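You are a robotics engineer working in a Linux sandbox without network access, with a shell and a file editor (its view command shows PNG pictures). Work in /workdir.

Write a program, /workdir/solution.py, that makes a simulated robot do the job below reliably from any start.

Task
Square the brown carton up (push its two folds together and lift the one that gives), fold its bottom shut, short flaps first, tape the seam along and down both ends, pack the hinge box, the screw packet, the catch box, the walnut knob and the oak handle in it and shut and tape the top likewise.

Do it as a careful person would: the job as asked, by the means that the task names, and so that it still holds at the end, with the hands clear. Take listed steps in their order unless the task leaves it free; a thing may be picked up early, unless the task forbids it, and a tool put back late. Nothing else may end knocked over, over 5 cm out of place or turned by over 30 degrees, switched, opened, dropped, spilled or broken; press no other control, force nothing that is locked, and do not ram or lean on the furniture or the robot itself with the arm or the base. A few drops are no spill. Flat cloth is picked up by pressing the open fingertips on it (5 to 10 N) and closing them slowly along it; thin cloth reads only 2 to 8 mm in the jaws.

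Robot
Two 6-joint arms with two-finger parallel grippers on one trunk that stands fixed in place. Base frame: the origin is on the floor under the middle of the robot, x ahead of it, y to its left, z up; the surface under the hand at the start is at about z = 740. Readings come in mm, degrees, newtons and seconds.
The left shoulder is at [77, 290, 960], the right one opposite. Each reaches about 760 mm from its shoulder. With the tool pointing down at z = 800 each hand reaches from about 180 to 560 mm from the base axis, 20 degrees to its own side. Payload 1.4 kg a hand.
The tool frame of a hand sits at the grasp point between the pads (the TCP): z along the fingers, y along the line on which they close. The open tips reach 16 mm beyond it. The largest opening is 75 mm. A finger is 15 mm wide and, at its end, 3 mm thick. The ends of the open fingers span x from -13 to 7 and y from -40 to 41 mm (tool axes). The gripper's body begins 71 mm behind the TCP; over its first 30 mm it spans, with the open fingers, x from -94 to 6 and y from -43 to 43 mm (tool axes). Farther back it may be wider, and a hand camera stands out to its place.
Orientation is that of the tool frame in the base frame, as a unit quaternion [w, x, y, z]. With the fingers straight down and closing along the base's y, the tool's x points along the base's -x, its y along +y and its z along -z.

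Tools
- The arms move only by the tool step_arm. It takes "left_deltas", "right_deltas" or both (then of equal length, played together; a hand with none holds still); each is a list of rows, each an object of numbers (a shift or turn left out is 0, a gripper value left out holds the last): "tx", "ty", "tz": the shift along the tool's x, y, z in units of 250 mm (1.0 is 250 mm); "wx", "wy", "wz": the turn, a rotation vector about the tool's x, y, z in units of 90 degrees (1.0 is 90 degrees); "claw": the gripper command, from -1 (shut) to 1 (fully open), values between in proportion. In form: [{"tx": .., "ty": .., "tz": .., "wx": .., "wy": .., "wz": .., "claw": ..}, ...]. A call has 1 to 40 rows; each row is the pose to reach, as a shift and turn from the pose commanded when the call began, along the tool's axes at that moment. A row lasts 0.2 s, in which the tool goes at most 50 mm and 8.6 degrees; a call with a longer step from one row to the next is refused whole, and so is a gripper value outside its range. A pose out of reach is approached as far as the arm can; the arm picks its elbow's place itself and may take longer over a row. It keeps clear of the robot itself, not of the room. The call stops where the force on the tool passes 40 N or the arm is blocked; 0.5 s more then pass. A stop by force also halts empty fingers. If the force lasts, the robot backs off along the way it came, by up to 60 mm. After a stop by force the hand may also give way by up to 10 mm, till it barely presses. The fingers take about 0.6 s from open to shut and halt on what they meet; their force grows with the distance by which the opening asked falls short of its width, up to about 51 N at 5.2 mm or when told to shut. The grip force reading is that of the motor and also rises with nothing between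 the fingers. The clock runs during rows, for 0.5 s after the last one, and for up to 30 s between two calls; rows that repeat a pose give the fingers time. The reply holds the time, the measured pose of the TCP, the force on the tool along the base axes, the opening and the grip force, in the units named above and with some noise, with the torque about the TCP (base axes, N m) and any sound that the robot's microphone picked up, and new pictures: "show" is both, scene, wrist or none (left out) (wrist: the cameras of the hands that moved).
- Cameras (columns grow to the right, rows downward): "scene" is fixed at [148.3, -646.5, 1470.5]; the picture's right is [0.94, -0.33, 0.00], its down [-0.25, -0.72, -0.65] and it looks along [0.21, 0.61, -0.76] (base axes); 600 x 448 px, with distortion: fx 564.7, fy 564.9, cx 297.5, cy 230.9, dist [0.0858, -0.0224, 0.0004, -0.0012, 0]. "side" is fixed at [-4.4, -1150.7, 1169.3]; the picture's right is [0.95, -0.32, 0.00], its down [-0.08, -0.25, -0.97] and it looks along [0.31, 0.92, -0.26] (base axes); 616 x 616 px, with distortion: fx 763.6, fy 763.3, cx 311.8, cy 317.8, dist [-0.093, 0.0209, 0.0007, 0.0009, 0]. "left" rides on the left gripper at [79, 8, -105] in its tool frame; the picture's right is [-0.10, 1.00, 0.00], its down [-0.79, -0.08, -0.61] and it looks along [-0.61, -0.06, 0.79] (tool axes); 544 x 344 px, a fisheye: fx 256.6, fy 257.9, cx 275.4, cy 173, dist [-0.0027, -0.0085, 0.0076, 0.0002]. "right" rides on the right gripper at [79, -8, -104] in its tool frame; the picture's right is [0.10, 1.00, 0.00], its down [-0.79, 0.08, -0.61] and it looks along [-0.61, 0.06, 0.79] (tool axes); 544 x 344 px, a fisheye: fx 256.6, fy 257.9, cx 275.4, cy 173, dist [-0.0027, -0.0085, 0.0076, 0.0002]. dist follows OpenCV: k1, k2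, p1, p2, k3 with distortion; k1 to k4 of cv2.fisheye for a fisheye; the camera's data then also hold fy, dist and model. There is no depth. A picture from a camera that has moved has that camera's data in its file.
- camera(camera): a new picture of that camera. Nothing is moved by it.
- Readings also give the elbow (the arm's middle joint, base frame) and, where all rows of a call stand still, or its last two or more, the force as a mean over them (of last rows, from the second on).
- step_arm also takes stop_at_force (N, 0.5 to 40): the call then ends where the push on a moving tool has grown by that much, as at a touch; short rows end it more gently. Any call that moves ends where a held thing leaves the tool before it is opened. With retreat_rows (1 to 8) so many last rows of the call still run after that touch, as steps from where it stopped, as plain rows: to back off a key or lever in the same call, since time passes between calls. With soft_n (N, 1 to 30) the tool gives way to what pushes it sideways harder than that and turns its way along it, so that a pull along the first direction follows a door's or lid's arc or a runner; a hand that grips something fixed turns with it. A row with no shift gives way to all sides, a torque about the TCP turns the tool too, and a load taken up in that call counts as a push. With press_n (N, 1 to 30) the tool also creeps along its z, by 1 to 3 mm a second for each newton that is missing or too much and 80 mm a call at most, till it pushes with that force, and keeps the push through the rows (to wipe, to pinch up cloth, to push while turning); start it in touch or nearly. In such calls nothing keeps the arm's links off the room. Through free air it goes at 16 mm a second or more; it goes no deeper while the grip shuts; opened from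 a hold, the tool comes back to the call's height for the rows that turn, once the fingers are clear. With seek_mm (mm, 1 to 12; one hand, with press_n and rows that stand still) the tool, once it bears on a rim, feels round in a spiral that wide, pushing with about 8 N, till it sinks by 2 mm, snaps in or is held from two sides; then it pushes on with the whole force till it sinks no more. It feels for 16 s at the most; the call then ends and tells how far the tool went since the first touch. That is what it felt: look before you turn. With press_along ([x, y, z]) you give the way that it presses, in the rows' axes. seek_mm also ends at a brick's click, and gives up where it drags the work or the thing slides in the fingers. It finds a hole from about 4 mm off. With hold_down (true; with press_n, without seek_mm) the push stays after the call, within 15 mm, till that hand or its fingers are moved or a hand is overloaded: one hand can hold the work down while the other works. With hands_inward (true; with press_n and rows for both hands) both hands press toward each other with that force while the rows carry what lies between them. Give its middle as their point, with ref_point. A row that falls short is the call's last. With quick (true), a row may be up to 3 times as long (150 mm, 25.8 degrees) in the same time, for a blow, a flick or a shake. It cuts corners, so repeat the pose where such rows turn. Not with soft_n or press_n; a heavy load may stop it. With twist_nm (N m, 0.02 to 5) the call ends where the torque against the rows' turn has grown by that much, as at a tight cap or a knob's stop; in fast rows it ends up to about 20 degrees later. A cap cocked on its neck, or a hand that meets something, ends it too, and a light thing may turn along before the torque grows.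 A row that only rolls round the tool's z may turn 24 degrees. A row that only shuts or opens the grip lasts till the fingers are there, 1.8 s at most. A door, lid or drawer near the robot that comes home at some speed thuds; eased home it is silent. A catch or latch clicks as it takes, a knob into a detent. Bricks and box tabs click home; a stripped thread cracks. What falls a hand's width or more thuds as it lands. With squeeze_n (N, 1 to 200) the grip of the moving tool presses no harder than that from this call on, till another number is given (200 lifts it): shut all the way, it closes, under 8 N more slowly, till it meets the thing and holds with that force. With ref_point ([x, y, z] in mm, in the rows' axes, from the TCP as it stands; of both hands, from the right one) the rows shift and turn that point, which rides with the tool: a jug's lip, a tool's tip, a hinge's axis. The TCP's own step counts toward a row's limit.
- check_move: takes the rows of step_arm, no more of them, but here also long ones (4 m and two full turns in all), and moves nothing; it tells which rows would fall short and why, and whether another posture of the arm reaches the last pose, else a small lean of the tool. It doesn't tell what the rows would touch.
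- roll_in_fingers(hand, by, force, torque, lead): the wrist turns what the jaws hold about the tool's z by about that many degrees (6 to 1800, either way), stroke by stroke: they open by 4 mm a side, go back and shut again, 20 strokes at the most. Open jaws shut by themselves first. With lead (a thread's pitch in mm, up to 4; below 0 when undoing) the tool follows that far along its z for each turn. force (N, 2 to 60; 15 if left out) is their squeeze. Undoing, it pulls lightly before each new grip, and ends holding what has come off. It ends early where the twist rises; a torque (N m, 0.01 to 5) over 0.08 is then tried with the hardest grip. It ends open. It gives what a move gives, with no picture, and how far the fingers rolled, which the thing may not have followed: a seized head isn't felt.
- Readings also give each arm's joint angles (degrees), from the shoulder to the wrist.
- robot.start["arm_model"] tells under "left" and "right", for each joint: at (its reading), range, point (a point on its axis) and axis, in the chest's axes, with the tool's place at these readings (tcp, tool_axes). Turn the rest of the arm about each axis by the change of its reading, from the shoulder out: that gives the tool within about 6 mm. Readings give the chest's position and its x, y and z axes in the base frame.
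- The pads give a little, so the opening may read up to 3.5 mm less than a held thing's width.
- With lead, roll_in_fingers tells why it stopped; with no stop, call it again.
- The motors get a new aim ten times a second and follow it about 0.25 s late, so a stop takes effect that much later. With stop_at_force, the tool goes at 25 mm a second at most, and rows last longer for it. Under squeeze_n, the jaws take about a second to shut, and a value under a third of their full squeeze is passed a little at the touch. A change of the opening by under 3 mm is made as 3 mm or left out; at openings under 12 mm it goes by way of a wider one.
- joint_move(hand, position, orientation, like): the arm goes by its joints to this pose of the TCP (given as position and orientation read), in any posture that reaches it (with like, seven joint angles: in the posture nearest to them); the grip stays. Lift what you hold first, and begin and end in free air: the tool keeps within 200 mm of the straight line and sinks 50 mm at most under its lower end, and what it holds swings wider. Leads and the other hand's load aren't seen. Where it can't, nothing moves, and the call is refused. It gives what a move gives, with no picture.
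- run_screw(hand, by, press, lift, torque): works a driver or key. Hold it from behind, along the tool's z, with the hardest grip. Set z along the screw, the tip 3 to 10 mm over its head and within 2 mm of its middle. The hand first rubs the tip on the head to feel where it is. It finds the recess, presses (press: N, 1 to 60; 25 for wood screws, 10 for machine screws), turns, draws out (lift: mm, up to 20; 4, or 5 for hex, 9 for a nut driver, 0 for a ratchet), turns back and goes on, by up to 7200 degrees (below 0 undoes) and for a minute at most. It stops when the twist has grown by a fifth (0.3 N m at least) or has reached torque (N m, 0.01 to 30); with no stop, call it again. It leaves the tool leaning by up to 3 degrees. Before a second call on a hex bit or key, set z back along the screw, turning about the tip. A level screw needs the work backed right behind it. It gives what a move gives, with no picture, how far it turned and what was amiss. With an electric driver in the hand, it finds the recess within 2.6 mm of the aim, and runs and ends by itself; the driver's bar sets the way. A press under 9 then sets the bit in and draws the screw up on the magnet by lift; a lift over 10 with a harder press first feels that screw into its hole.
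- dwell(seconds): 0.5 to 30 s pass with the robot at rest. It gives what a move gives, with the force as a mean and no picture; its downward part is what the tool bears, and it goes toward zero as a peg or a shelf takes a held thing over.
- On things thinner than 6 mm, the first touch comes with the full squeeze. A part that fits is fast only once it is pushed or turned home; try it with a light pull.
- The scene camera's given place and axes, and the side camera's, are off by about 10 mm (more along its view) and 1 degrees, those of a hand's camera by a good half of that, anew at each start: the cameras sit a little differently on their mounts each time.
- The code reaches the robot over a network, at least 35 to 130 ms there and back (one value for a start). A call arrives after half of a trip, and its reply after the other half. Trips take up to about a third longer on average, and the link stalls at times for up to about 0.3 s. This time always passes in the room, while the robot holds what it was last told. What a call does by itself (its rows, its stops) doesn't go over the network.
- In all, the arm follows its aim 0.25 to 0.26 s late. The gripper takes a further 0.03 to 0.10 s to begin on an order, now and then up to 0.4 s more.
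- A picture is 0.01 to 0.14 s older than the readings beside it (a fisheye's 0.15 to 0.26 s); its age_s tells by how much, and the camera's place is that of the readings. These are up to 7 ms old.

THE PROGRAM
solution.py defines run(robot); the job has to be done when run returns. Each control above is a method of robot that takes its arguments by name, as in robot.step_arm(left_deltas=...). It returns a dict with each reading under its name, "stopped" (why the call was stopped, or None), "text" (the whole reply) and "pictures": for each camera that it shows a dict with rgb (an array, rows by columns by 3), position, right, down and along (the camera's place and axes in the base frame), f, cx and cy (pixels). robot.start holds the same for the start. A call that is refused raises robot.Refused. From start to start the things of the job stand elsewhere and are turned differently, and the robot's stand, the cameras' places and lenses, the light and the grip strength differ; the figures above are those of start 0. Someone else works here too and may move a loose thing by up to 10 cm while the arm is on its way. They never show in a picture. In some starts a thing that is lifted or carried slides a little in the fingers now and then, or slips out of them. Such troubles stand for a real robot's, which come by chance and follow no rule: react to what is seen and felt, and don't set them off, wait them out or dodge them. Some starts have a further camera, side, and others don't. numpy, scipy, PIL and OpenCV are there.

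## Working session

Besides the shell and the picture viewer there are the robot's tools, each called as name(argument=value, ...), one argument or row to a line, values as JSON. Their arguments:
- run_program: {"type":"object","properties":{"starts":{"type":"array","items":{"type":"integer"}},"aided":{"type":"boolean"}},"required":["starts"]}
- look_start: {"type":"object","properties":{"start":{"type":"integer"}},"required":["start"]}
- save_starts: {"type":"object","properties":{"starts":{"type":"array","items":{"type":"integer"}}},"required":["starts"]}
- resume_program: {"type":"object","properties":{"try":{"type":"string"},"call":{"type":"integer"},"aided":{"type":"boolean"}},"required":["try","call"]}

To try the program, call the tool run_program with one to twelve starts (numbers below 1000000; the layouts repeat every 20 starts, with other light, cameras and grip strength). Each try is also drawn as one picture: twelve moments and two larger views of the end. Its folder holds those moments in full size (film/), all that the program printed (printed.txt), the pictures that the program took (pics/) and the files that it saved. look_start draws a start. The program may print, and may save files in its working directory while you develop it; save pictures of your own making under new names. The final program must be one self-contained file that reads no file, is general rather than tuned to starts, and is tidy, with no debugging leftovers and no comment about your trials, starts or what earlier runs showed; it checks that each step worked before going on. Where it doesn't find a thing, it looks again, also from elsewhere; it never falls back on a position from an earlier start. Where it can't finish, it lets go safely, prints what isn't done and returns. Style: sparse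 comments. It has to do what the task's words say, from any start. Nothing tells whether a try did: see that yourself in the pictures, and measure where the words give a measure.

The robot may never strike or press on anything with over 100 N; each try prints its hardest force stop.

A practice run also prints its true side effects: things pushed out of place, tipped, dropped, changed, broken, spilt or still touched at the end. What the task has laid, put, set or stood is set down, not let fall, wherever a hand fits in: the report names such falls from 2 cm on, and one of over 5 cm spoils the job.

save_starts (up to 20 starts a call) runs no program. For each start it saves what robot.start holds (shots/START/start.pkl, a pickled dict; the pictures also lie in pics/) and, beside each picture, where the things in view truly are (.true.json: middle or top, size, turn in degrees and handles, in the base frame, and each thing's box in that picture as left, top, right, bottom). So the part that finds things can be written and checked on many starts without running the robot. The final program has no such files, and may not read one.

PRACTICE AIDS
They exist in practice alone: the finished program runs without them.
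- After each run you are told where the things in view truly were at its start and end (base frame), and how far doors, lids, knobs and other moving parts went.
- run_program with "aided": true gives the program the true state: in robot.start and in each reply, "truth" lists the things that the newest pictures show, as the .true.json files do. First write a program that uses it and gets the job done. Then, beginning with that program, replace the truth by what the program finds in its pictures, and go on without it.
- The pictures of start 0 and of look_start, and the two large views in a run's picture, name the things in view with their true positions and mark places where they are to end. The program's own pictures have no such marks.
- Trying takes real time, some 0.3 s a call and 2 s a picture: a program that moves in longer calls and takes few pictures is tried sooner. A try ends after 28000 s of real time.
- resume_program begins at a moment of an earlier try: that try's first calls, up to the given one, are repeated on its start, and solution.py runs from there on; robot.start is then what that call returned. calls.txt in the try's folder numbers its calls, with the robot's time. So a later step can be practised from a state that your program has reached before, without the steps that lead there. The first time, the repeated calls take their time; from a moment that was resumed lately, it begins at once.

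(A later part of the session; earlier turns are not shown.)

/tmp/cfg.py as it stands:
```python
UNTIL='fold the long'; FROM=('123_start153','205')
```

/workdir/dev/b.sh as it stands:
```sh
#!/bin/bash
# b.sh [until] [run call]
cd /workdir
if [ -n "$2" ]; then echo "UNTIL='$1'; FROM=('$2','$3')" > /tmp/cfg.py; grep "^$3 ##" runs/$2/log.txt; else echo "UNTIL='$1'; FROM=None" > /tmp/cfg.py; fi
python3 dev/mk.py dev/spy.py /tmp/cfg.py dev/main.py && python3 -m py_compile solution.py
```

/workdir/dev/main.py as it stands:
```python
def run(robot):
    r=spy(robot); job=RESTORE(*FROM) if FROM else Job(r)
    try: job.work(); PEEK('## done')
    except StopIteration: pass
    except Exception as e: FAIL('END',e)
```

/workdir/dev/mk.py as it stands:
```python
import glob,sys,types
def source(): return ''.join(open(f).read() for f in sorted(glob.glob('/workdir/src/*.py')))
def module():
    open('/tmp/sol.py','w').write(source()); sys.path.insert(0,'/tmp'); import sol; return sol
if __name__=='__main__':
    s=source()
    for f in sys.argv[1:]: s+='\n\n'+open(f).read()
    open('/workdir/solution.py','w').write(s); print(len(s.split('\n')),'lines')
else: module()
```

resume_program(
  try="123_start153",
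  call=147,
)

```text
start 153: the program ran to its end; ended at 518 s after 72 calls; force stops 1, the hardest at 40 N; side effects: none; picture: runs/124_start153/film.png
truly, at the start (base frame, mm): hinge box middle [659.0, 245.0, 761.0], turned 10.0 degrees; brown carton inside top [436.0, -192.0, 808.0], turned -105.0 degrees; screw packet middle [689.0, 156.0, 763.0], turned 21.0 degrees; catch box middle [590.0, 130.0, 759.0], turned 14.0 degrees; walnut knob middle [553.0, 217.0, 765.0], turned -74.0 degrees; oak handle middle [484.0, 148.0, 760.0], turned -68.0 degrees; brown carton front bottom flap middle [398.0, -182.0, 742.0], turned to 0.0 degrees (shut 90.0, open 0.0); brown carton left bottom flap middle [410.0, -154.0, 748.0], turned to 0.0 degrees (shut 90.0, open 0.0); brown carton back bottom flap middle [365.0, -307.0, 750.0], turned to 0.0 degrees (shut 90.0, open 0.0); brown carton left wall middle [485.0, -174.0, 748.0], turned to 2.0 degrees (shut 90.0, open 0.0); brown carton back wall middle [443.0, -329.0, 750.0], turned to 178.0 degrees (shut 90.0, open 0.0); brown carton right bottom flap middle [361.0, -338.0, 744.0], turned to -0.0 degrees (shut 90.0, open 0.0); brown carton right wall middle [435.0, -358.0, 744.0], turned to 2.0 degrees (shut 90.0, open 0.0); brown carton left top flap middle [560.0, -194.0, 748.0], turned to 0.0 degrees (shut 90.0, open 0.0); brown carton front top flap middle [556.0, -224.0, 742.0], turned to 0.0 degrees (shut 90.0, open 0.0); brown carton back top flap middle [522.0, -350.0, 750.0], turned to 0.0 degrees (shut 90.0, open 0.0)
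truly, at the end (base frame, mm): brown carton middle [343.0, -169.0, 854.0], turned -43.0 degrees; hinge box middle [659.0, 245.0, 761.0], turned 10.0 degrees; brown carton inside top [388.0, -120.0, 896.0], turned -43.0 degrees; screw packet middle [689.0, 156.0, 763.0], turned 21.0 degrees; catch box middle [590.0, 130.0, 759.0], turned 14.0 degrees; walnut knob middle [553.0, 217.0, 765.0], turned -74.0 degrees; oak handle middle [484.0, 148.0, 760.0], turned -68.0 degrees; brown carton front bottom flap middle [342.0, -169.0, 935.0], turned to -1.4 degrees (shut 90.0, open 0.0); brown carton left bottom flap middle [342.0, -79.0, 893.0], turned to 98.8 degrees (shut 90.0, open 0.0); brown carton back bottom flap middle [440.0, -73.0, 935.0], turned to -5.1 degrees (shut 90.0, open 0.0); brown carton left wall middle [319.0, -56.0, 854.0], turned to 87.1 degrees (shut 90.0, open 0.0); brown carton right bottom flap middle [438.0, -164.0, 892.0], turned to 101.5 degrees (shut 90.0, open 0.0); brown carton back wall middle [438.0, -75.0, 854.0], turned to 92.9 degrees (shut 90.0, open 0.0); brown carton right wall middle [461.0, -188.0, 854.0], turned to 87.1 degrees (shut 90.0, open 0.0); brown carton left top flap middle [320.0, -56.0, 777.0], turned to 1.2 degrees (shut 90.0, open 0.0); brown carton front top flap middle [343.0, -168.0, 773.0], turned to 0.5 degrees (shut 90.0, open 0.0)
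truly, parts that move: brown carton front bottom flap turns from 90 (shut) to 0 (open) degrees: 0 at the start, -1.5 to 0.6 on the way, -1.4 at the end; brown carton left bottom flap turns from 90 (shut) to 0 (open) degrees: 0 at the start, -16.1 to 165.1 on the way, 98.8 at the end; brown carton back bottom flap turns from 90 (shut) to 0 (open) degrees: 0 at the start, -18.8 to 0.5 on the way, -5.1 at the end; brown carton left wall turns from 90 (shut) to 0 (open) degrees: 2 at the start, 2 to 135 on the way, 87.1 at the end; brown carton back wall turns from 90 (shut) to 0 (open) degrees: 178 at the start, 45 to 178 on the way, 92.9 at the end; brown carton right bottom flap turns from 90 (shut) to 0 (open) degrees: -0 at the start, -0 to 167.7 on the way, 101.5 at the end; brown carton right wall turns from 90 (shut) to 0 (open) degrees: 2 at the start, 2 to 135 on the way, 87.1 at the end; brown carton left top flap turns from 90 (shut) to 0 (open) degrees: 0 at the start, 0 to 3.2 on the way, 1.2 at the end
```

```bash
cd /workdir; cut -c1-170 runs/124*/log.txt | head -40; dev/b.sh "fold the long" 123_start153 205
```

```text
147 room to work 15.06
147 ## fold the short bottom flaps 417
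154 still there 0.77 0.75
156 in [-1.2  2.  25.7] [-1.3  0.9  3.3]
160 pliers [-4.9  4.9 18.8] [ 3.3 -1.4 -1.8] 34.90 16.80
168 box [ 353.5 -102.6  -40.4   -0.3   -0.4   90.    -8.1   -3.4] 0.80  
168 room to work -15.22
168 workplace Box(x=390, y=-120, yaw=-44, rim=162) 18.66
168 ## make room at the bottom 529
168 workplace Box(x=390, y=-120, yaw=-44, rim=162) 18.66
168 drag left 0 0 35 26.12
173 still there 0.75 0.44
183 box [ 383.9 -120.5  -43.2   -4.9   -5.8   90.    -8.    -1.2] 0.88  
183 room to work 14.23
183 ## fold the short bottom flaps 582
190 still there 0.76 0.75
192 in [ 0.1 -0.2  1.3] [-0.1 -0.1  1.6]
196 pliers [ 1.9 -3.1 -1.8] [-2.1 -1.1  0.8] 17.90 16.30
204 box [ 383.2 -121.3  -39.6   -0.8    0.2   90.   -12.    90. ] 0.86  
204 room to work 2.47
204 workplace Box(x=390, y=-120, yaw=-44, rim=162) 18.66
204 ## make room at the bottom 679
204 workplace Box(x=390, y=-120, yaw=-44, rim=162) 18.66
204 drag left 2 180 35 55.38
209 still there 0.80 0.49
219 box [ 386.3 -122.2  -43.    -3.1   -6.4   90.    -6.8   90. ] 0.83  
219 room to work 14.14
219 ## fold the long bottom flaps 723
205 ## fold the short bottom flaps 820
2373 lines
```

```bash
cd /workdir && ls && wc -l src/*.py && ls -d runs/* | tail -5; cat dev/b.sh; cat dev/final.py
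```

```text
__pycache__
dev
pics
runs
shots
solution.py
src
start0
v
    68 src/10_geometry.py
    83 src/20_arm.py
   187 src/30_view.py
   113 src/40_fit.py
   164 src/45_shapes.py
   284 src/50_rig.py
   370 src/60_survey.py
   154 src/70_moves.py
   854 src/80_job.py
  2277 total
runs/123_start164
runs/123_start167
runs/123_start168
runs/123_start169
runs/124_start153
#!/bin/bash
# b.sh [until] [run call]
cd /workdir
if [ -n "$2" ]; then echo "UNTIL='$1'; FROM=('$2','$3')" > /tmp/cfg.py; grep "^$3 ##" runs/$2/log.txt; else echo "UNTIL='$1'; FROM=None" > /tmp/cfg.py; fi
python3 dev/mk.py dev/spy.py /tmp/cfg.py dev/main.py && python3 -m py_compile solution.py
import ast,glob,sys
s=''.join(open(f).read() for f in sorted(glob.glob('/workdir/src/*.py')))
L=s.split('\n'); drop=set()
for n in ast.walk(ast.parse(s)):
    if isinstance(n,ast.Expr) and isinstance(n.value,ast.Call) and getattr(n.value.func,'id','') in('LOG','PEEK','TAPE','ITEMS','MARK'):
        drop|=set(range(n.lineno-1,n.end_lineno))
s='\n'.join(l for i,l in enumerate(L) if i not in drop).replace('FAIL(name, failure)','print(f"Trying to {name}: {failure}.")')
t=ast.parse(s)
names=[n for n in ast.walk(t) if isinstance(n,ast.Name)]
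loads={n.id for n in names if isinstance(n.ctx,ast.Load)}|{n.attr for n in ast.walk(t) if isinstance(n,ast.Attribute) and isinstance(n.ctx,ast.Load)}
assert not loads&{'LOG','PEEK','TAPE','ITEMS','MARK','FAIL','TRUE','BOX','WHERE'}
for f in ast.walk(t):
    if isinstance(f,(ast.FunctionDef,ast.ClassDef)) and f.name not in loads and f.name not in('run','__init__'): print('unused def',f.name)
    if isinstance(f,ast.FunctionDef):
        N=[n for n in ast.walk(f) if isinstance(n,ast.Name)]
        u=({n.id for n in N if isinstance(n.ctx,ast.Store)}|{a.arg for a in f.args.args})-{n.id for n in N if isinstance(n.ctx,ast.Load)}-{'_'}
        if u: print('unused in',f.name,u)
print('unused globals',{n.id for b in t.body if isinstance(b,ast.Assign) for n in ast.walk(b) if isinstance(n,ast.Name) and isinstance(n.ctx,ast.Store)}-loads)
out=sys.argv[1] if len(sys.argv)>1 else '/workdir/solution.py'
open(out,'w').write(s); print(len(s.split('\n')),'lines, longest',max(map(len,s.split('\n'))))
```

```bash
cd /workdir && grep -n "    def \|^def \|^class " src/*.py
```

```text
src/10_geometry.py:20:class Failed(Exception):
src/10_geometry.py:24:class Slipped(Failed):
src/10_geometry.py:28:def vec(*values):
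src/10_geometry.py:32:def norm(v):
src/10_geometry.py:36:def wrap(angle, period=360):
src/10_geometry.py:40:def azimuth(v):
src/10_geometry.py:44:def heading(angle):
src/10_geometry.py:50:def turn(axis, angle):
src/10_geometry.py:57:def turn_by(rotvec):
src/10_geometry.py:62:def lean(az, tilt, roll=0):
src/10_geometry.py:67:def block(x0, x1, y0, y1, z0, z1):
src/20_arm.py:13:def chain(hand, q):
src/20_arm.py:24:def forward(hand, q):
src/20_arm.py:28:def inverse(hand, p, R):
src/20_arm.py:43:def joint_margin(q):
src/20_arm.py:55:def balls(hand, q, opening):
src/20_arm.py:70:def torques(hand, q, point, force):
src/20_arm.py:75:def sag(hand, q, outer=0):
src/30_view.py:5:def project(lens, pose, points):
src/30_view.py:24:def rays(lens, pose, pixels):
src/30_view.py:35:def sample(image, pixels, border=0):
src/30_view.py:41:def rim_points(faces, count):
src/30_view.py:47:def silhouette(lens, pose, faces, margin=0):
src/30_view.py:57:def home_error(hand, *offsets):
src/30_view.py:62:class Calibration:
src/30_view.py:68:    def __init__(self):
src/30_view.py:73:    def arm(self, hand, change=0):
src/30_view.py:78:    def camera(self, view, change=0, slack=0):
src/30_view.py:92:class View:
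src/30_view.py:95:    def __init__(self, name, lens, joints, openings, calibration):
src/30_view.py:108:    def pose(self):
src/30_view.py:111:    def mask_robot(self):
src/30_view.py:133:    def even_out(self, low=(230, -600), high=(600, 350)):
src/30_view.py:151:    def cue(self, kind, shaded=False):
src/30_view.py:165:def find_mount(views):
src/40_fit.py:9:def outline(view, pose, faces, count, margin=0):
src/40_fit.py:22:def rim_of(faces, count):
src/40_fit.py:26:def search(shape, state, views, cues, span, step, turns=(0,), count=5):
src/40_fit.py:51:def edges(view, cue, faces, count, reach):
src/40_fit.py:69:def slopes(function, size, step=0.02):
src/40_fit.py:74:def fit(shape, state, spread, views, cues, reaches=(8, 6, 4, 3, 3), count=12, starts=None, calibrate=False):
src/40_fit.py:92:            def misses(pose, points):
src/45_shapes.py:5:def placed(state, points):
src/45_shapes.py:10:def flat_shape(state):
src/45_shapes.py:19:class Form(NamedTuple):
src/45_shapes.py:25:    def shape(self, state):
src/45_shapes.py:43:def lathe(*profile):
src/45_shapes.py:48:def drum(x, y, radius, z0, z1):
src/45_shapes.py:59:def gun_axes(state):
src/45_shapes.py:65:def on_gun(state, points):
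src/45_shapes.py:71:def gun_shape(state):
src/45_shapes.py:77:def roll_shape(state):
src/45_shapes.py:81:def placard_shape(state):
src/45_shapes.py:85:class Fitting(NamedTuple):
src/45_shapes.py:98:    def turns(self):
src/45_shapes.py:102:    def rests(self):
src/45_shapes.py:106:    def shape(self, state):
src/45_shapes.py:111:    def holds(self, yaw):
src/45_shapes.py:116:class Knob(Fitting):
src/45_shapes.py:123:    def turns(self):
src/45_shapes.py:127:    def rests(self):
src/45_shapes.py:130:    def shape(self, state):
src/45_shapes.py:133:    def holds(self, yaw):
src/45_shapes.py:145:def solid(state, x0, x1, y0, y1, z0, z1, tilt=0):
src/45_shapes.py:151:def distances(points, solids):
src/45_shapes.py:158:def bounds(state, faces, margin=0):
src/45_shapes.py:163:def gun_solids(state):
src/50_rig.py:5:class Aim(NamedTuple):
src/50_rig.py:15:    def tcp(self):
src/50_rig.py:18:    def moved(self, shift):
src/50_rig.py:21:    def backed(self, distance):
src/50_rig.py:25:class Load(NamedTuple):
src/50_rig.py:34:def turn_between(a, b):
src/50_rig.py:38:class Rig:
src/50_rig.py:41:    def __init__(self, robot):
src/50_rig.py:55:    def read(self, reply):
src/50_rig.py:64:    def look(self, name, lens=None):
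src/50_rig.py:68:    def wait(self, seconds):
src/50_rig.py:71:    def posture(self, hand, aim):
src/50_rig.py:74:    def aim_at(self, hand, q, opening):
src/50_rig.py:78:    def where(self, hand, at=TIP * Z):
src/50_rig.py:86:    def servo_angles(self, hand, aim, load):
src/50_rig.py:94:    def order(self, hand, aim):
src/50_rig.py:100:    def glide(self, step=12, spin=5, rest=2, squeeze=None, **paths):
src/50_rig.py:123:    def play(self, tracks, squeeze=None):
src/50_rig.py:138:    def bridged(self, tracks):
src/50_rig.py:146:    def send(self, tracks, squeeze=None):
src/50_rig.py:172:    def grip(self, hand, opening, squeeze=None):
src/50_rig.py:176:    def release(self, hand, opening):
src/50_rig.py:180:    def settle(self, force=3, **aims):
src/50_rig.py:190:    def spheres(self, hand, q, opening, load=None):
src/50_rig.py:197:    def obstacles(self, *without):
src/50_rig.py:200:    def clearance(self, hand, q, opening, solids, load=None, other=None):
src/50_rig.py:208:    def ease(self, hand, aim, solids, load=None, other=None):
src/50_rig.py:217:    def gap(self, *aims):
src/50_rig.py:222:    def other_arm(self, hand):
src/50_rig.py:226:    def route(self, hand, goal, opening):
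src/50_rig.py:231:        def gap(q):
src/50_rig.py:236:        def free(a, b):
src/50_rig.py:244:        def nearby(q, reach):
src/50_rig.py:263:    def travel(self, **aims):
src/50_rig.py:276:    def anchor(self, hand):
src/60_survey.py:5:def around(view, faces):
src/60_survey.py:9:def cues_of(views, kind, ignoring=()):
src/60_survey.py:17:def refine(shape, state, spread, views, cues):
src/60_survey.py:22:def find_wall(views, carton, placard, nearest=520):
src/60_survey.py:33:    def strongest(direction, least, most):
src/60_survey.py:44:def share_on(masks, views, points):
src/60_survey.py:50:def match_gun(views, near, span, rolls):
src/60_survey.py:69:class Survey:
src/60_survey.py:72:    def __init__(self, rig):
src/60_survey.py:79:    def carton(self):
src/60_survey.py:82:    def outlooks(self, hand, target, ranges, ahead, room=25):
src/60_survey.py:95:    def visit(self, hand, q):
src/60_survey.py:99:    def overlook(self, hand, target, count=1, ranges=(300, 380), way=-Z):
src/60_survey.py:110:    def park(self, hand):
src/60_survey.py:114:    def calibrate(self):
src/60_survey.py:151:    def map_room(self, views):
src/60_survey.py:163:    def card_cues(self, views):
src/60_survey.py:176:    def all_views(self, target, count=1):
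src/60_survey.py:180:    def find_flat(self, views=None):
src/60_survey.py:194:    def expect(self, form, state, margin=25):
src/60_survey.py:198:    def match_box(self, form, guess, views, turns=32, span=130):
src/60_survey.py:202:        def fitted(state, reaches):
src/60_survey.py:216:    def identify(self):
src/60_survey.py:237:    def confirm_carton(self):
src/60_survey.py:248:    def tape_seen(self, box):
src/60_survey.py:271:    def find_box(self, form=None, guess=None):
src/60_survey.py:285:    def find_gun(self):
src/60_survey.py:301:    def note_gun(self, state):
src/60_survey.py:304:    def find_fittings(self):
src/60_survey.py:322:    def find_again(self, fitting):
src/60_survey.py:334:    def confirm_fitting(self, fitting, expected):
src/60_survey.py:349:    def match_fitting(self, rests, views, near, span, least):
src/70_moves.py:8:def on_flat(hand, flat, tilt, inset, across, up):
src/70_moves.py:14:class Fold(NamedTuple):
src/70_moves.py:22:    def aim(self, along, up, push=0 * Z, opening=0, steeper=0):
src/70_moves.py:28:    def outside(self, gap, up):
src/70_moves.py:31:    def squeeze(self, angle, force, up=3, opening=0, radius=130, down=0, steeper=0):
src/70_moves.py:42:class Box(NamedTuple):
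src/70_moves.py:50:    def at(self, along, across, up):
src/70_moves.py:53:    def way(self, along, across, up):
src/70_moves.py:56:    def local(self, point):
src/70_moves.py:59:    def pinch(self, along, across, up, pitch, swing, opening=0):
src/70_moves.py:63:    def by_flap(self, flap, facing, tilt, up=35, opening=0):
src/70_moves.py:68:    def end(self, hand, stance, across, up, gap=0, force=0):
src/70_moves.py:75:    def short(self, hand, inside, up, opening=75, inward=0, down=0, across=0):
src/70_moves.py:82:    def long(self, hand, across, up, inward=0, down=0):
src/70_moves.py:86:    def straddle(self, up, down=0, opening=40, along=-30, across=0, push=0):
src/70_moves.py:89:    def hold(self, along, across, up, down=0, swing=55, push=0):
src/70_moves.py:92:    def roll(self, grip, along, up, rise, push=0, down=0, across=0):
src/70_moves.py:97:    def inside(self, along, across, up, sway, tilt=18):
src/70_moves.py:101:def both(pose, *steps):
src/70_moves.py:105:class GunGrip(NamedTuple):
src/70_moves.py:111:    def local(self, points):
src/70_moves.py:114:    def aim(self, state, up=0, opening=0):
src/70_moves.py:117:    def from_above(self, state):
src/70_moves.py:123:    def load(self):
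src/70_moves.py:137:def taking_poses(state):
src/70_moves.py:141:def swinging_poses(state, angle, along, tilt, swing, roll):
src/70_moves.py:150:def rolling_poses(state):
src/80_job.py:8:class Job:
src/80_job.py:9:    def __init__(self, robot):
src/80_job.py:17:    def box(self):
src/80_job.py:20:    def spare(self, paths, *touched, load=None, other=None, also=()):
src/80_job.py:24:    def choose(self, options, spare, enough=12):
src/80_job.py:35:    def approach(self, **aims):
src/80_job.py:43:    def first_look(self):
src/80_job.py:50:    def room_to_work(self, box):
src/80_job.py:71:    def workplace(self, form):
src/80_job.py:77:    def cramped(self):
src/80_job.py:82:    def move_box(self):
src/80_job.py:89:    def drag(self, goal, flaps):
src/80_job.py:93:        def spare(option):
src/80_job.py:109:    def carry(self, goal, height):
src/80_job.py:115:    def bear(self, box, goal, taking, leaving):
src/80_job.py:123:        def core(place):
src/80_job.py:126:        def spare(hand, stance):
src/80_job.py:139:    def room_to_square(self, flat, *without):
src/80_job.py:150:    def squaring_place(self, *without):
src/80_job.py:152:        def spare(spot):
src/80_job.py:160:    def place_flat(self):
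src/80_job.py:168:    def slide_flat(self):
src/80_job.py:179:        def alone(hand, stance):
src/80_job.py:182:        def together(pair):
src/80_job.py:201:    def reach_folds(self, folds, gap):
src/80_job.py:211:    def squeeze(self, folds, *steps):
src/80_job.py:216:    def lift_fold(self, folds, up):
src/80_job.py:233:    def unlock(self):
src/80_job.py:243:    def regain_fold(self):
src/80_job.py:251:    def raise_wall(self, folds, steps):
src/80_job.py:262:    def square(self):
src/80_job.py:280:    def back_off(self):
src/80_job.py:288:            def spare(shift):
src/80_job.py:296:    def upend(self):
src/80_job.py:302:        def path(option):
src/80_job.py:342:    def lying_place(self):
src/80_job.py:344:        def spare(box):
src/80_job.py:355:    def tip_over(self):
src/80_job.py:365:    def open_long_flap(self):
src/80_job.py:377:    def fold_short_flaps(self):
src/80_job.py:383:        def move(hands, *steps, **manner):
src/80_job.py:405:    def fold_long_flaps(self):
src/80_job.py:424:    def take_gun(self, grip):
src/80_job.py:446:    def lay_gun(self, state):
src/80_job.py:459:    def shift_gun(self, goal):
src/80_job.py:463:        def way(shares):
src/80_job.py:467:        def spare(option):
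src/80_job.py:484:    def swing_gun(self):
src/80_job.py:490:        def spare(option):
src/80_job.py:503:    def gun_place(self, gun, poses):
src/80_job.py:507:        def spare(state):
src/80_job.py:518:    def right_gun(self):
src/80_job.py:529:    def hold_flaps_down(self):
src/80_job.py:538:    def roll(self, *steps, step=8):
src/80_job.py:541:    def roller(self):
src/80_job.py:544:    def start_tape(self):
src/80_job.py:567:    def run_tape(self):
src/80_job.py:587:    def finish_tape(self):
src/80_job.py:601:    def low_way(self, gun):
src/80_job.py:603:        def way(spot):
src/80_job.py:613:    def tape(self):
src/80_job.py:627:    def smooth_end(self):
src/80_job.py:636:    def check_tape(self):
src/80_job.py:651:    def grasp_of(self, fitting, state):
src/80_job.py:656:        def aim(option):
src/80_job.py:663:        def spare(option):
src/80_job.py:674:    def find_next(self):
src/80_job.py:683:    def pick(self, fitting):
src/80_job.py:710:    def pack(self):
src/80_job.py:716:        def inside(*place):
src/80_job.py:754:    def next_step(self):
src/80_job.py:791:    def turning_step(self, poses):
src/80_job.py:795:    def let_go(self):
src/80_job.py:813:    def recover(self):
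src/80_job.py:819:    def work(self):
src/80_job.py:837:    def left_to_do(self):
src/80_job.py:845:def run(robot):
```

```bash
cd /workdir && sed -n 1,137p src/80_job.py; echo ...; sed -n 355,424p src/80_job.py
```

```text
# ---------------------------------------------------------------- the job

NEAR_RISE = 32


class Job:
    def __init__(self, robot):
        self.rig = Rig(robot)
        self.survey = Survey(self.rig)
        self.gun_home = self.gun_grip = self.taken_at = None
        self.taped, self.freshly_taped, self.wariness = set(), False, 0
        self.unpacked = list(FITTINGS)

    @property
    def box(self):
        return Box(*self.survey.box[:3], 0 if self.survey.form.lying else self.survey.form.rim)

    def spare(self, paths, *touched, load=None, other=None, also=()):
        solids = [*self.rig.obstacles("table", *touched), solid(0 * Z, -2e3, 2e3, -2e3, 2e3, -500, -14), *also]
        return min(self.rig.ease(hand, aim, solids, load, other) for hand, path in paths.items() for aim in path)

    def choose(self, options, spare, enough=12):
        """The first option with enough room to spare, else the roomiest. A step that has failed asks for more."""
        best = None
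        for option in options:
            room = spare(option)
            if room >= enough + self.wariness:
                return option, room
            if best is None or room > best[1]:
                best = option, room
        return best

    def approach(self, **aims):
        """Bring the hands to the carton, the first of them only once the other arm is out of its way."""
        first = next(iter(aims))
        if self.rig.gap(*(aims[hand] if hand == first else self.rig.where(hand) for hand in HANDS)) < 12:
            self.survey.park(HANDS[first == "left"])
        self.rig.travel(**aims)
        self.survey.confirm_carton()

    def first_look(self):
        self.survey.calibrate()
        self.survey.find_gun()
        self.survey.find_fittings()

    # ------------------------------------------------------------ where to work

    def room_to_work(self, box):
        """Room to spare in all that is still to be done to the box where it stands."""
        rig, load = self.rig, WORK_GRIP.load
        room = min(self.spare(both(box.short, (-35, 52, 20), (38, -36), (11, -36, 17)), "carton"),
                   self.spare(both(box.long, (90, 52), (23, 6)), "carton"))
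        if room < -10:
            return room
        gun = [box.roll(WORK_GRIP, *step) for step in ((130, -45, 90), (-116, 5, 35), (-108, -46, NEAR_RISE), (-108, -46, 62))]
        sides = rim_of(placed(box, block(-95, 95, -65, 65, 20, 20)), 5)
        room = min(room, self.spare({"right": gun}, "carton", "gun", load=load),
                   distances(sides, rig.obstacles("table", "carton", "board")).min() - 30,
                   distances(sides - 16 * Z, rig.obstacles("table", "carton")).min())
        for hold, step, margin in ((box.straddle(5), (45, 17, 74), 0), (box.hold(0, 48, 4), (-30, 15, 52), 0),
                                   (box.hold(45, 8, 4), (-107, -5, 34), 18)):
            centres, radii = rig.spheres("right", rig.posture("right", box.roll(WORK_GRIP, *step)), 22, load)
            room = min(room, self.spare({"left": [hold]}, "carton", other=(centres, radii + margin)))
        if box.rim == UPRIGHT.rim and self.unpacked:
            packing = [box.inside(*step) for step in ((58, -13, -58, 19), (-57, -13, -65, -5), (-15, -13, 105, 20))]
            room = min(room, self.spare({"left": packing}, "carton"))
        return room

    def workplace(self, form):
        spots = [Box(x, y, yaw, form.rim) for x in range(370, 460, 20) for y in range(-180, -10, 20) for yaw in (-44, -48)]
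        box, room = self.choose(spots, self.room_to_work, np.inf)
        LOG("workplace", box, room)
        return box

    def cramped(self):
        room = self.room_to_work(self.box)
        LOG("room to work", room)
        return room < 4 and room < self.room_to_work(self.workplace(self.survey.form)) - 8

    def move_box(self):
        goal, raised = self.workplace(self.survey.form), np.flatnonzero(abs(self.survey.box[4:]) < 15)
        if len(raised) and len(self.unpacked) == len(FITTINGS):
            self.drag(goal, raised)
        else:
            self.carry(goal, goal.rim - 22)

    def drag(self, goal, flaps):
        """Pull the empty box along the table by one of its flaps."""
        rig, stations = self.rig, [Box(*between) for between in np.linspace(self.box, goal, 5)]

        def spare(option):
            hand, *hold = option
            return self.spare({hand: [box.by_flap(*hold, up, 50) for box in stations for up in (35, 95)]}, "carton")

        (hand, *hold), room = self.choose(itertools.product(HANDS, flaps, (0, 180), (15, 35)), spare, 25)
        LOG("drag", hand, *hold, room)
        self.survey.park(HANDS[hand == "left"])
        self.approach(**{hand: stations[0].by_flap(*hold, 95, 50)})
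        rig.glide(**{hand: stations[0].by_flap(*hold, opening=50)})
        if rig.grip(hand, 0, 25) < 1:
            raise Failed("the flap is not between the fingers")
        rig.glide(step=8, **{hand: [box.by_flap(*hold) for box in stations]})
        rig.grip(hand, 50)
        rig.glide(**{hand: goal.by_flap(*hold, 95, 50)})
        self.survey.find_box(self.survey.form, np.r_[goal[:3], self.survey.box[3:]])

    def carry(self, goal, height):
        self.bear(self.box._replace(rim=height), goal._replace(rim=height),
                  [(0, 25, 40), (0, 0, 15), (0, 0), (0, 0, 0, 6), (0, 12, 0, 6)],
                  [(0, 12, 0, 6), (0, -1, 0, 6), (0, 0), (0, 15, 40)])
        self.survey.find_box(self.survey.form, np.r_[goal[:3], self.survey.box[3:]])

    def bear(self, box, goal, taking, leaving):
        """Take the box by its end walls between both hands, bring it to a goal and leave it there."""
        stations = [Box(*between) for between in np.linspace(box, goal, 4)[1:-1]]
        steps = [*itertools.product([box], taking), *itertools.product(stations, leaving[:1]),
                 *itertools.product([goal], leaving)]
        stances = sorted(itertools.product((60, 75, 45, 30), range(-60, 61, 15)),
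                         key=lambda stance: abs(stance[0] - 60) + abs(stance[1]))

        def core(place):
            return bounds(place, self.survey.form.shape(np.r_[place[:3], 0, np.maximum(self.survey.box[4:], 0)]), -12)

        def spare(hand, stance):
            return min(self.spare({hand: [place.end(hand, stance, *step)]}, "carton", also=[core(place)])
                       for place, step in steps)

        chosen = {hand: self.choose(stances, functools.partial(spare, hand), 6)[0] for hand in HANDS}
        LOG("bear", *[(stance, round(spare(hand, stance))) for hand, stance in chosen.items()])
        first, *rest = ({hand: place.end(hand, chosen[hand], *step) for hand in HANDS} for place, step in steps)
        self.approach(**first)
        for aims in rest:
            self.rig.glide(step=7, **aims)

    # ------------------------------------------------------------ squaring up
...
    def tip_over(self):
        """Lift the taped box by two off-centre points, so that it swings onto its side."""
        goal = self.lying_place()
        self.bear(self.box._replace(rim=0), goal,
                  [(-38, 123, 40), (-38, 100, 18), (-38, 100), (-38, 100, 0, 6), (0, 154, 0, 6)],
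                  [(-16, 154, 0, 6), (-16, 103, 0, 6), (-16, 103), (-16, 120, 40)])
        self.survey.find_box(ON_ITS_SIDE, np.r_[goal[:3], np.zeros(5)])

    # ------------------------------------------------------------ flaps

    def open_long_flap(self):
        """Bend back one that leans into the short flaps' way, while the right hand holds the box."""
        rig, box, side = self.rig, self.box, np.sign(self.survey.box[6] - self.survey.box[4])
        above = box.by_flap(1, 0, 15, 95, 50)
        self.approach(left=box.straddle(100, 0, 0), right=above)
        rig.glide(left=box.straddle(42, 0, 0), right=box.by_flap(1, 0, 15, opening=50))
        rig.grip("right", 0, 25)
        rig.glide(step=8, left=[box.straddle(up, 0, 0, across=side * out) for out, up in ((95, 42), (50, 50), (40, 100))])
        rig.grip("right", 50)
        rig.glide(right=above)
        self.survey.find_box()

    def fold_short_flaps(self):
        """Fold both in at once, or one while the other hand backs the box, and crease them between the jaws."""
        rig, box, ready = self.rig, self.box, (-38, 52, 20)
        stroke = ((0, 48, 30, 2), (20, 42, 50, 5, 2), (35, 30, 65, 3, 5), (42, 8, 75, 0, 6),
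                  (40, -15, 75, -2, 5), (38, -36, 75, -4, 4))

        def move(hands, *steps, **manner):
            rig.glide(**manner, **{hand: [box.short(hand, *step) for step in steps] for hand in hands})

        self.approach(left=box.short("left", -50, 100, 20), right=box.short("right", -45, 52, 20, across=-110))
        move(HANDS, ready, step=20)
        first = [hand for hand, angle in zip(HANDS, self.survey.box[[7, 5]]) if angle > 25] or HANDS
        move(first, *stroke, step=10)
        PEEK("in", *rig.force.values())
        first = [hand for hand in first if rig.force[hand][2] < 12]
        second = [hand for hand in HANDS if hand not in first]
        move(second, (0, 30, 75), ready)
        closest, squeeze = ((11, -36, 17), 200) if self.survey.form == INVERTED else ((19, -36, 22), 24)
        move(first, (39, -36, 45), (26, -36, 32), closest, rest=3, squeeze=squeeze)
        move(second, *stroke, (39, -36, 45), (26, -36, 32), closest, step=10, rest=3, squeeze=squeeze)
        rig.wait(6)
        PEEK("pliers", *rig.force.values(), *rig.opening.values())
        move(HANDS, (42, -34), rest=3)
        move(HANDS, (38, 26, 70), (-30, 40, 20))
        rig.glide(step=25, left=box.short("left", -50, 100, 20), right=box.short("right", -45, 45, 20, across=-130))
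        self.survey.box[[5, 7]] = 90
        self.survey.find_box()

    def fold_long_flaps(self):
        """Both at once, so that the box stays put; one that is folded already is held flat for the other."""
        rig, box = self.rig, self.box
        folded = {"left": self.survey.box[6] > 33, "right": self.survey.box[4] > 33}
        paths = both(box.long, (95, 50), (68, 52, 1), (58, 51, 5, 1), (50, 48, 6, 2), (40, 44, 6, 4), (33, 39, 5, 6),
                     (27, 28, 4, 8), (24, 18, 2, 10), (23, 6, 0, 12))
        self.approach(left=box.long("left", 115, 60), right=box.long("right", 130, 60))
        for first in sorted(set(folded.values()), reverse=True):
            rig.glide(step=8, **{hand: paths[hand] for hand in HANDS if folded[hand] == first})
        rig.wait(6)
        PEEK("pressed", *[box.local(rig.where(hand).point) for hand in HANDS], *rig.force.values())
        rig.glide(step=15, **both(box.long, (45, 55), (100, 75)))
        self.survey.box[[4, 6]] = 50
        self.survey.find_box()
        if max(self.survey.box[4::2]) < 33:
            self.fold_short_flaps()

    # ------------------------------------------------------------ the tape gun

    def take_gun(self, grip):
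```

```bash
cd /workdir && sed -n 750,854p src/80_job.py
```

```text
        ITEMS(self)

    # ------------------------------------------------------------ the whole job

    def next_step(self):
        """What the things' state, as last seen, calls for: a name and an action."""
        survey = self.survey
        if "board" not in self.rig.room:
            return "look round", self.first_look
        if survey.lost:
            return "find the carton again", self.recover
        if survey.gun[3]:
            return self.turning_step(rolling_poses) or ("right the tape gun", self.right_gun)
        if survey.form is None or survey.form == SLEEVE and survey.box[3] < -22:
            return "square the carton", self.square
        end = "top" if INVERTED in self.taped else "bottom"
        if self.freshly_taped:
            return f"check the {end} tape", self.check_tape
        if survey.form.lying:
            return f"turn the {end} up", self.upend
        if survey.form == INVERTED and end == "top":
            return "tip the carton over", self.tip_over
        if survey.form in self.taped:
            if norm(survey.gun[:2] - self.gun_home[:2]) > 20 or abs(wrap(survey.gun[2] - self.gun_home[2])) > 10:
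                return "put the tape gun back", functools.partial(self.shift_gun, self.gun_home)
            return None
        if self.cramped():
            return f"make room at the {end}", self.move_box
        if max(survey.box[5::2]) < 20 and max(survey.box[4::2]) > 6:
            return f"open a long {end} flap", self.open_long_flap
        if end == "top" and self.unpacked:
            fitting = self.unpacked[0]
            if fitting not in survey.fittings:
                return f"find the {fitting.name}", self.find_next
            return f"pack the {fitting.name}", self.pack
        if min(survey.box[5::2]) < 40:
            return f"fold the short {end} flaps", self.fold_short_flaps
        if min(survey.box[4::2]) < 33:
            return f"fold the long {end} flaps", self.fold_long_flaps
        return self.turning_step(taking_poses) or (f"tape the {end}", self.tape)

    def turning_step(self, poses):
        place = self.gun_place(self.survey.gun, poses)
        return place is not self.survey.gun and ("turn the tape gun", functools.partial(self.shift_gun, place))

    def let_go(self):
        """Put back whatever is held and draw the hands back."""
        rig, taken_at = self.rig, self.taken_at
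        if rig.load["right"]:
            self.back_off()
            self.survey.park("left")
            rig.travel(right=self.gun_grip.aim(self.survey.gun, 90))
            self.lay_gun(self.survey.gun)
        if taken_at and rig.load["left"]:
            rig.travel(left=taken_at.backed(30).moved(50 * Z))
            rig.glide(step=8, left=taken_at)
        if taken_at:
            self.survey.last_seen[self.unpacked[0].name], self.taken_at = placed(rig.where("left").point, 0 * Z), None
        for hand in HANDS:
            if rig.load[hand] or rig.opening[hand] > rig.asked[hand] + 1.5:
                rig.release(hand, min(rig.opening[hand] + 20, 75))
        self.back_off()

    def recover(self):
        self.let_go()
        self.survey.identify()
        if "gun" not in self.rig.room:
            self.survey.find_gun()

    def work(self):
        survey, tries, failures = self.survey, collections.Counter(), collections.Counter()
        while step := self.next_step():
            name, action = step
            tries[name] += 1
            if tries[name] > 25 or failures[name] > 6:
                raise Failed(f"could not {name}")
            MARK(self, name)
            before, self.wariness = {survey.form: survey.box}, 5 * failures[name]
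            try:
                action()
            except (Failed, ValueError) as failure:
                FAIL(name, failure)
                failures[name] += 1
                survey.lost = survey.lost or {**before, survey.form: survey.box}
        for hand in HANDS:
            survey.park(hand)

    def left_to_do(self):
        parts = {"square the carton": self.survey.form is None,
                 "shut and tape the bottom": INVERTED not in self.taped,
                 **{f"pack the {fitting.name}": True for fitting in self.unpacked},
                 "shut and tape the top": UPRIGHT not in self.taped}
        return [part for part, undone in parts.items() if undone] or ["put the tape gun back and clear the hands"]


def run(robot):
    job = Job(robot)
    try:
        job.work()
    except Exception as failure:
        print(f"Stopped: {failure}. Not done: {', '.join(job.left_to_do())}.")
        with contextlib.suppress(Failed):
            job.let_go()
    else:
        print("The carton is packed and taped.")
```

```bash
cd /workdir && cut -c1-260 runs/124_start153/log.txt | head -60; ls runs/124_start153 | head -30; cat dev/pc.py; sed -n 42,104p src/70_moves.py
```

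```text
147 room to work 15.06
147 ## fold the short bottom flaps 417
154 still there 0.77 0.75
156 in [-1.2  2.  25.7] [-1.3  0.9  3.3]
160 pliers [-4.9  4.9 18.8] [ 3.3 -1.4 -1.8] 34.90 16.80
168 box [ 353.5 -102.6  -40.4   -0.3   -0.4   90.    -8.1   -3.4] 0.80  
168 room to work -15.22
168 workplace Box(x=390, y=-120, yaw=-44, rim=162) 18.66
168 ## make room at the bottom 529
168 workplace Box(x=390, y=-120, yaw=-44, rim=162) 18.66
168 drag left 0 0 35 26.12
173 still there 0.75 0.44
183 box [ 383.9 -120.5  -43.2   -4.9   -5.8   90.    -8.    -1.2] 0.88  
183 room to work 14.23
183 ## fold the short bottom flaps 582
190 still there 0.76 0.75
192 in [ 0.1 -0.2  1.3] [-0.1 -0.1  1.6]
196 pliers [ 1.9 -3.1 -1.8] [-2.1 -1.1  0.8] 17.90 16.30
204 box [ 383.2 -121.3  -39.6   -0.8    0.2   90.   -12.    90. ] 0.86  
204 room to work 2.47
204 workplace Box(x=390, y=-120, yaw=-44, rim=162) 18.66
204 ## make room at the bottom 679
204 workplace Box(x=390, y=-120, yaw=-44, rim=162) 18.66
204 drag left 2 180 35 55.38
209 still there 0.80 0.49
219 box [ 386.3 -122.2  -43.    -3.1   -6.4   90.    -6.8   90. ] 0.83  
219 room to work 14.14
219 ## fold the long bottom flaps 723
calls.txt
film
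film.png
log.txt
pics
printed.txt
solution.py
state
views
"""pc.py run x0 y0 x1 y1 scale cols files... -> v/m.png (crops of pics/NNN_cam.png; -k = k-th last scene picture)"""
import sys,cv2,numpy as np,glob
run=sys.argv[1]; x0,y0,x1,y1=map(int,sys.argv[2:6]); s=float(sys.argv[6]); cols=int(sys.argv[7]); ims=[]
calls=open(f'/workdir/runs/{run}/calls.txt').read().split('\n')
cams=[int(l.split()[0]) for l in calls if l.endswith('camera')]
files=[f for f in sorted(glob.glob(f'/workdir/runs/{run}/pics/*.png'),key=lambda f:int(f.split('/')[-1].split('_')[0])) if not f.split('/')[-1].startswith('000')]
M=dict(zip(cams[::-1],files[::-1]))
for a in sys.argv[8:]:
    im=cv2.imread(M[int(a)])[y0:y1,x0:x1]; c=np.zeros((y1-y0,x1-x0,3),np.uint8); c[:im.shape[0],:im.shape[1]]=im
    c=cv2.resize(c,None,fx=s,fy=s,interpolation=cv2.INTER_CUBIC if s>1 else cv2.INTER_AREA); cv2.putText(c,a,(3,16),0,.5,(0,255,255),2); ims.append(c)
while len(ims)%cols: ims.append(ims[0]*0)
cv2.imwrite('/workdir/v/m.png',np.vstack([np.hstack(ims[i:i+cols]) for i in range(0,len(ims),cols)]))
class Box(NamedTuple):
    """The box with its worked end up. Its length runs from the left hand's end to the right hand's."""

    x: float
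    y: float
    yaw: float
    rim: float

    def at(self, along, across, up):
        return placed(self, vec(along, across, self.rim + up))

    def way(self, along, across, up):
        return turn(Z, self.yaw) @ vec(along, across, up)

    def local(self, point):
        return (point - self.at(0, 0, 0)) @ turn(Z, self.yaw)

    def pinch(self, along, across, up, pitch, swing, opening=0):
        R = turn(Z, self.yaw + 90) @ turn(Y, -pitch) @ turn(X, -swing) @ lean(0, 0, 90)
        return Aim(self.at(along, across, up), R, opening, at=0 * Z)

    def by_flap(self, flap, facing, tilt, up=35, opening=0):
        """The jaws astride a raised flap."""
        along, across, _ = heading(90 * flap - 90)[0] * (HALF_LENGTH, HALF_WIDTH, 0)
        return Aim(self.at(along, across, up), lean(self.yaw + 90 * flap + facing, tilt), opening)

    def end(self, hand, stance, across, up, gap=0, force=0):
        """The shut fingertips against the hand's end wall."""
        point = self.at(-SIDE[hand] * (HALF_LENGTH + 1 + gap), across, up)
        az, (tilt, swing) = azimuth(point - SHOULDER[hand]), stance
        az += -22 if hand == "left" else np.clip(wrap(self.yaw + 180 - az), -68, 68)
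        return Aim(point, lean(az + swing, tilt), 0, self.way(SIDE[hand] * force, 0, 0))

    def short(self, hand, inside, up, opening=75, inward=0, down=0, across=0):
        """The leading finger `inside` mm in from the hand's end wall, the jaws closing along the box."""
        side = SIDE[hand]
        R = turn(self.way(0, 1, 0), -25) @ lean(self.yaw + 90, 10) if hand == "left" else lean(self.yaw + 90, 17)
        middle = self.at(side * (inside - 92.5), across - 16, up - 4) + side * opening / 2 * R[:, 1]
        return Aim(middle, R, opening, self.way(side * inward, 0, -down))

    def long(self, hand, across, up, inward=0, down=0):
        R, opening = (lean(self.yaw - 44, 58), 0) if hand == "left" else (lean(self.yaw + 90, 58), 75)
        return Aim(self.at(0, SIDE[hand] * across, up), R, opening, self.way(0, -SIDE[hand] * inward, -down))

    def straddle(self, up, down=0, opening=40, along=-30, across=0, push=0):
        return Aim(self.at(along, across, up), lean(self.yaw, 48), opening, self.way(push, 0, -down))

    def hold(self, along, across, up, down=0, swing=55, push=0):
        return Aim(self.at(along, across, up), lean(self.yaw - swing, 65), 0, self.way(push, 0, -down))

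    def roll(self, grip, along, up, rise, push=0, down=0, across=0):
        """The gun's roller at a place on the seam, its handle raised by `rise` degrees from the way it tapes."""
        gun = turn(Z, self.yaw) @ turn(Y, rise) @ turn(X, 90)
        return Aim(self.at(along, across, up), gun @ grip.axes, 0, self.way(push, 0, -down), grip.local(ROLLER))

    def inside(self, along, across, up, sway, tilt=18):
        return Aim(self.at(along, across, up), turn(self.way(0, 1, 0), -sway) @ lean(self.yaw + 90, tilt), 0, at=0 * Z)


def both(pose, *steps):
    return {hand: [pose(hand, *step) for step in steps] for hand in HANDS}
```

```bash
cd /workdir && sed -n 145,170p runs/124_start153/calls.txt; ls runs/124_start153/pics | head -40; ls runs/124_start153/views | head -40; grep -n "" runs/123_start153/log.txt | cut -c1-200 | sed -n 1,200p | grep -v "room to\|workplace\|still there" | tail -50
```

```text
145 329.6 s step_arm
146 329.7 s camera
147 329.8 s camera
148 333.8 s step_arm
149 342.2 s step_arm
150 344.2 s step_arm
151 349.0 s step_arm
152 349.1 s camera
153 349.2 s camera
154 349.3 s camera
155 351.6 s step_arm
156 356.8 s step_arm
157 360.2 s step_arm
158 362.8 s step_arm
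159 369.8 s step_arm
160 376.4 s dwell
161 378.0 s step_arm
162 381.2 s step_arm
163 383.4 s step_arm
164 388.0 s step_arm
165 388.1 s camera
166 390.1 s step_arm
167 390.2 s camera
168 390.3 s camera
169 400.5 s step_arm
170 404.9 s step_arm
179_scene.json
179_scene.png
185_left.json
185_left.png
186_right.json
186_right.png
187_scene.json
187_scene.png
199_right.json
199_right.png
202_left.json
202_left.png
203_scene.json
203_scene.png
206_left.json
206_left.png
207_right.json
207_right.png
208_scene.json
208_scene.png
215_right.json
215_right.png
217_left.json
217_left.png
219_scene.json
219_scene.png
224_left.json
224_left.png
225_right.json
225_right.png
226_scene.json
226_scene.png
238_right.json
238_right.png
240_left.json
240_left.png
241_scene.json
241_scene.png
244_left.json
244_left.png
152_left.pkl
153_right.pkl
154_scene.pkl
165_right.pkl
167_left.pkl
168_scene.pkl
171_left.pkl
172_right.pkl
173_scene.pkl
180_right.pkl
182_left.pkl
183_scene.pkl
188_left.pkl
189_right.pkl
190_scene.pkl
201_right.pkl
203_left.pkl
204_scene.pkl
207_left.pkl
208_right.pkl
209_scene.pkl
216_right.pkl
218_left.pkl
219_scene.pkl
115:285 in [ 0.3 -0.2  0.9] [0.  0.9 1.6]
116:287 pliers [ 1.7 -2.6 -0.3] [-2.2  0.3 -0.7] 17.30 16.80
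117:295 box [ 433.1 -236.2  -44.3   -2.8   -2.6   90.    -8.7    0.8] 0.89  
120:295 ## make room at the bottom 1221
122:295 drag right 3 180 15 26.01
124:310 box [ 395.2 -121.4  -41.5   -4.5   -2.8   90.    -8.5   -0.7] 0.90  
126:310 ## fold the short bottom flaps 1282
128:319 ready [-0.2  0.1  0.9] [-1.5 -0.1 -0.7]
129:320 in [-0.4  1.5  0.8] [-0.2  0.5  1.8]
130:322 pliers [ 1.9 -1.  -0.1] [-2.5 -0.8  0.4] 17.30 17.30
131:330 box [ 427.1 -232.9  -42.2   -3.2   -2.9   90.    -8.9    0.4] 0.82  
134:330 ## make room at the bottom 1363
136:330 drag right 3 180 15 26.21
138:345 box [ 396.8 -125.7  -41.9   -4.2   -2.2   90.    -8.4    0.8] 0.93  
140:345 ## fold the short bottom flaps 1421
142:354 ready [-0.3  0.7 -0.6] [-2.5  0.6  0. ]
143:355 in [0.  0.3 1.1] [-0.4  0.2  1.7]
144:357 pliers [ 1.2 -1.6  0. ] [-1.6  0.3  0.2] 16.80 17.20
145:365 box [ 434.  -228.9  -38.2   -2.9   -3.4   90.    -8.4    1.5] 0.86  
148:365 ## make room at the bottom 1505
150:365 drag right 3 180 35 67.19
152:380 box [ 394.8 -123.8  -41.4   -4.6   -2.8   90.    -8.8   -0.2] 0.92  
154:380 ## fold the short bottom flaps 1562
156:389 ready [-0.1 -0.3  0.1] [-2.4 -0.7 -0.2]
157:390 in [0.  0.3 0.3] [-0.4  0.3  1.6]
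158:392 pliers [ 0.8  0.3 -0.6] [-2.4  0.6 -0.8] 17.30 17.50
159:400 box [ 425.2 -273.7  -47.9   -6.    -4.2   90.    -7.3   26.3] 0.71  
162:400 ## make room at the bottom 1636
164:400 drag right 0 0 35 18.94
166:415 box [ 397.6 -128.3  -43.4   -5.5   -1.3   90.    -8.5    2.4] 0.93  
168:415 ## fold the short bottom flaps 1707
170:424 ready [0.5 1.3 0.6] [-2.7  0.2 -0.3]
171:425 in [-0.3 -0.3  0. ] [-1.6 -0.4  2.2]
172:427 pliers [ 1.1 -1.1 -0.1] [-2.5  0.2  0.4] 16.50 16.70
173:435 box [ 430.2 -234.1  -38.6   -4.3   -2.6   90.    -8.8    1.8] 0.86  
176:435 ## make room at the bottom 1792
178:435 drag right 3 180 15 25.16
180:450 box [ 395.5 -117.3  -40.1   -5.4   -2.1   90.    -8.6   -0.4] 0.94  
182:450 ## fold the short bottom flaps 1852
184:459 ready [-0.2 -0.2  0.5] [3.2 0.2 0.9]
185:460 in [ 0.3 -0.3  1.1] [-0.8  0.3  1.1]
186:462 pliers [ 2.2 -2.3  0. ] [-3.  -0.3  0.1] 17.20 17.50
187:470 box [ 428.  -267.2  -45.6   -3.2   -2.6   90.    -7.5    2.1] 0.89  
190:470 ## make room at the bottom 1931
192:470 drag right 3 180 15 26.05
194:485 box [ 393.1 -122.1  -41.    -5.4   -2.9   90.    -8.6   -0.5] 0.90  
196:485 ## fold the short bottom flaps 1987
198:494 ready [-0.1 -0.9  1.2] [-2.4  0.4 -1.4]
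199:495 in [0.2 0.3 1.3] [0.7 0.2 2.2]
200:497 pliers [ 2.2 -0.9  0.2] [-1.8 -0.9 -0.4] 17.30 16.80
```

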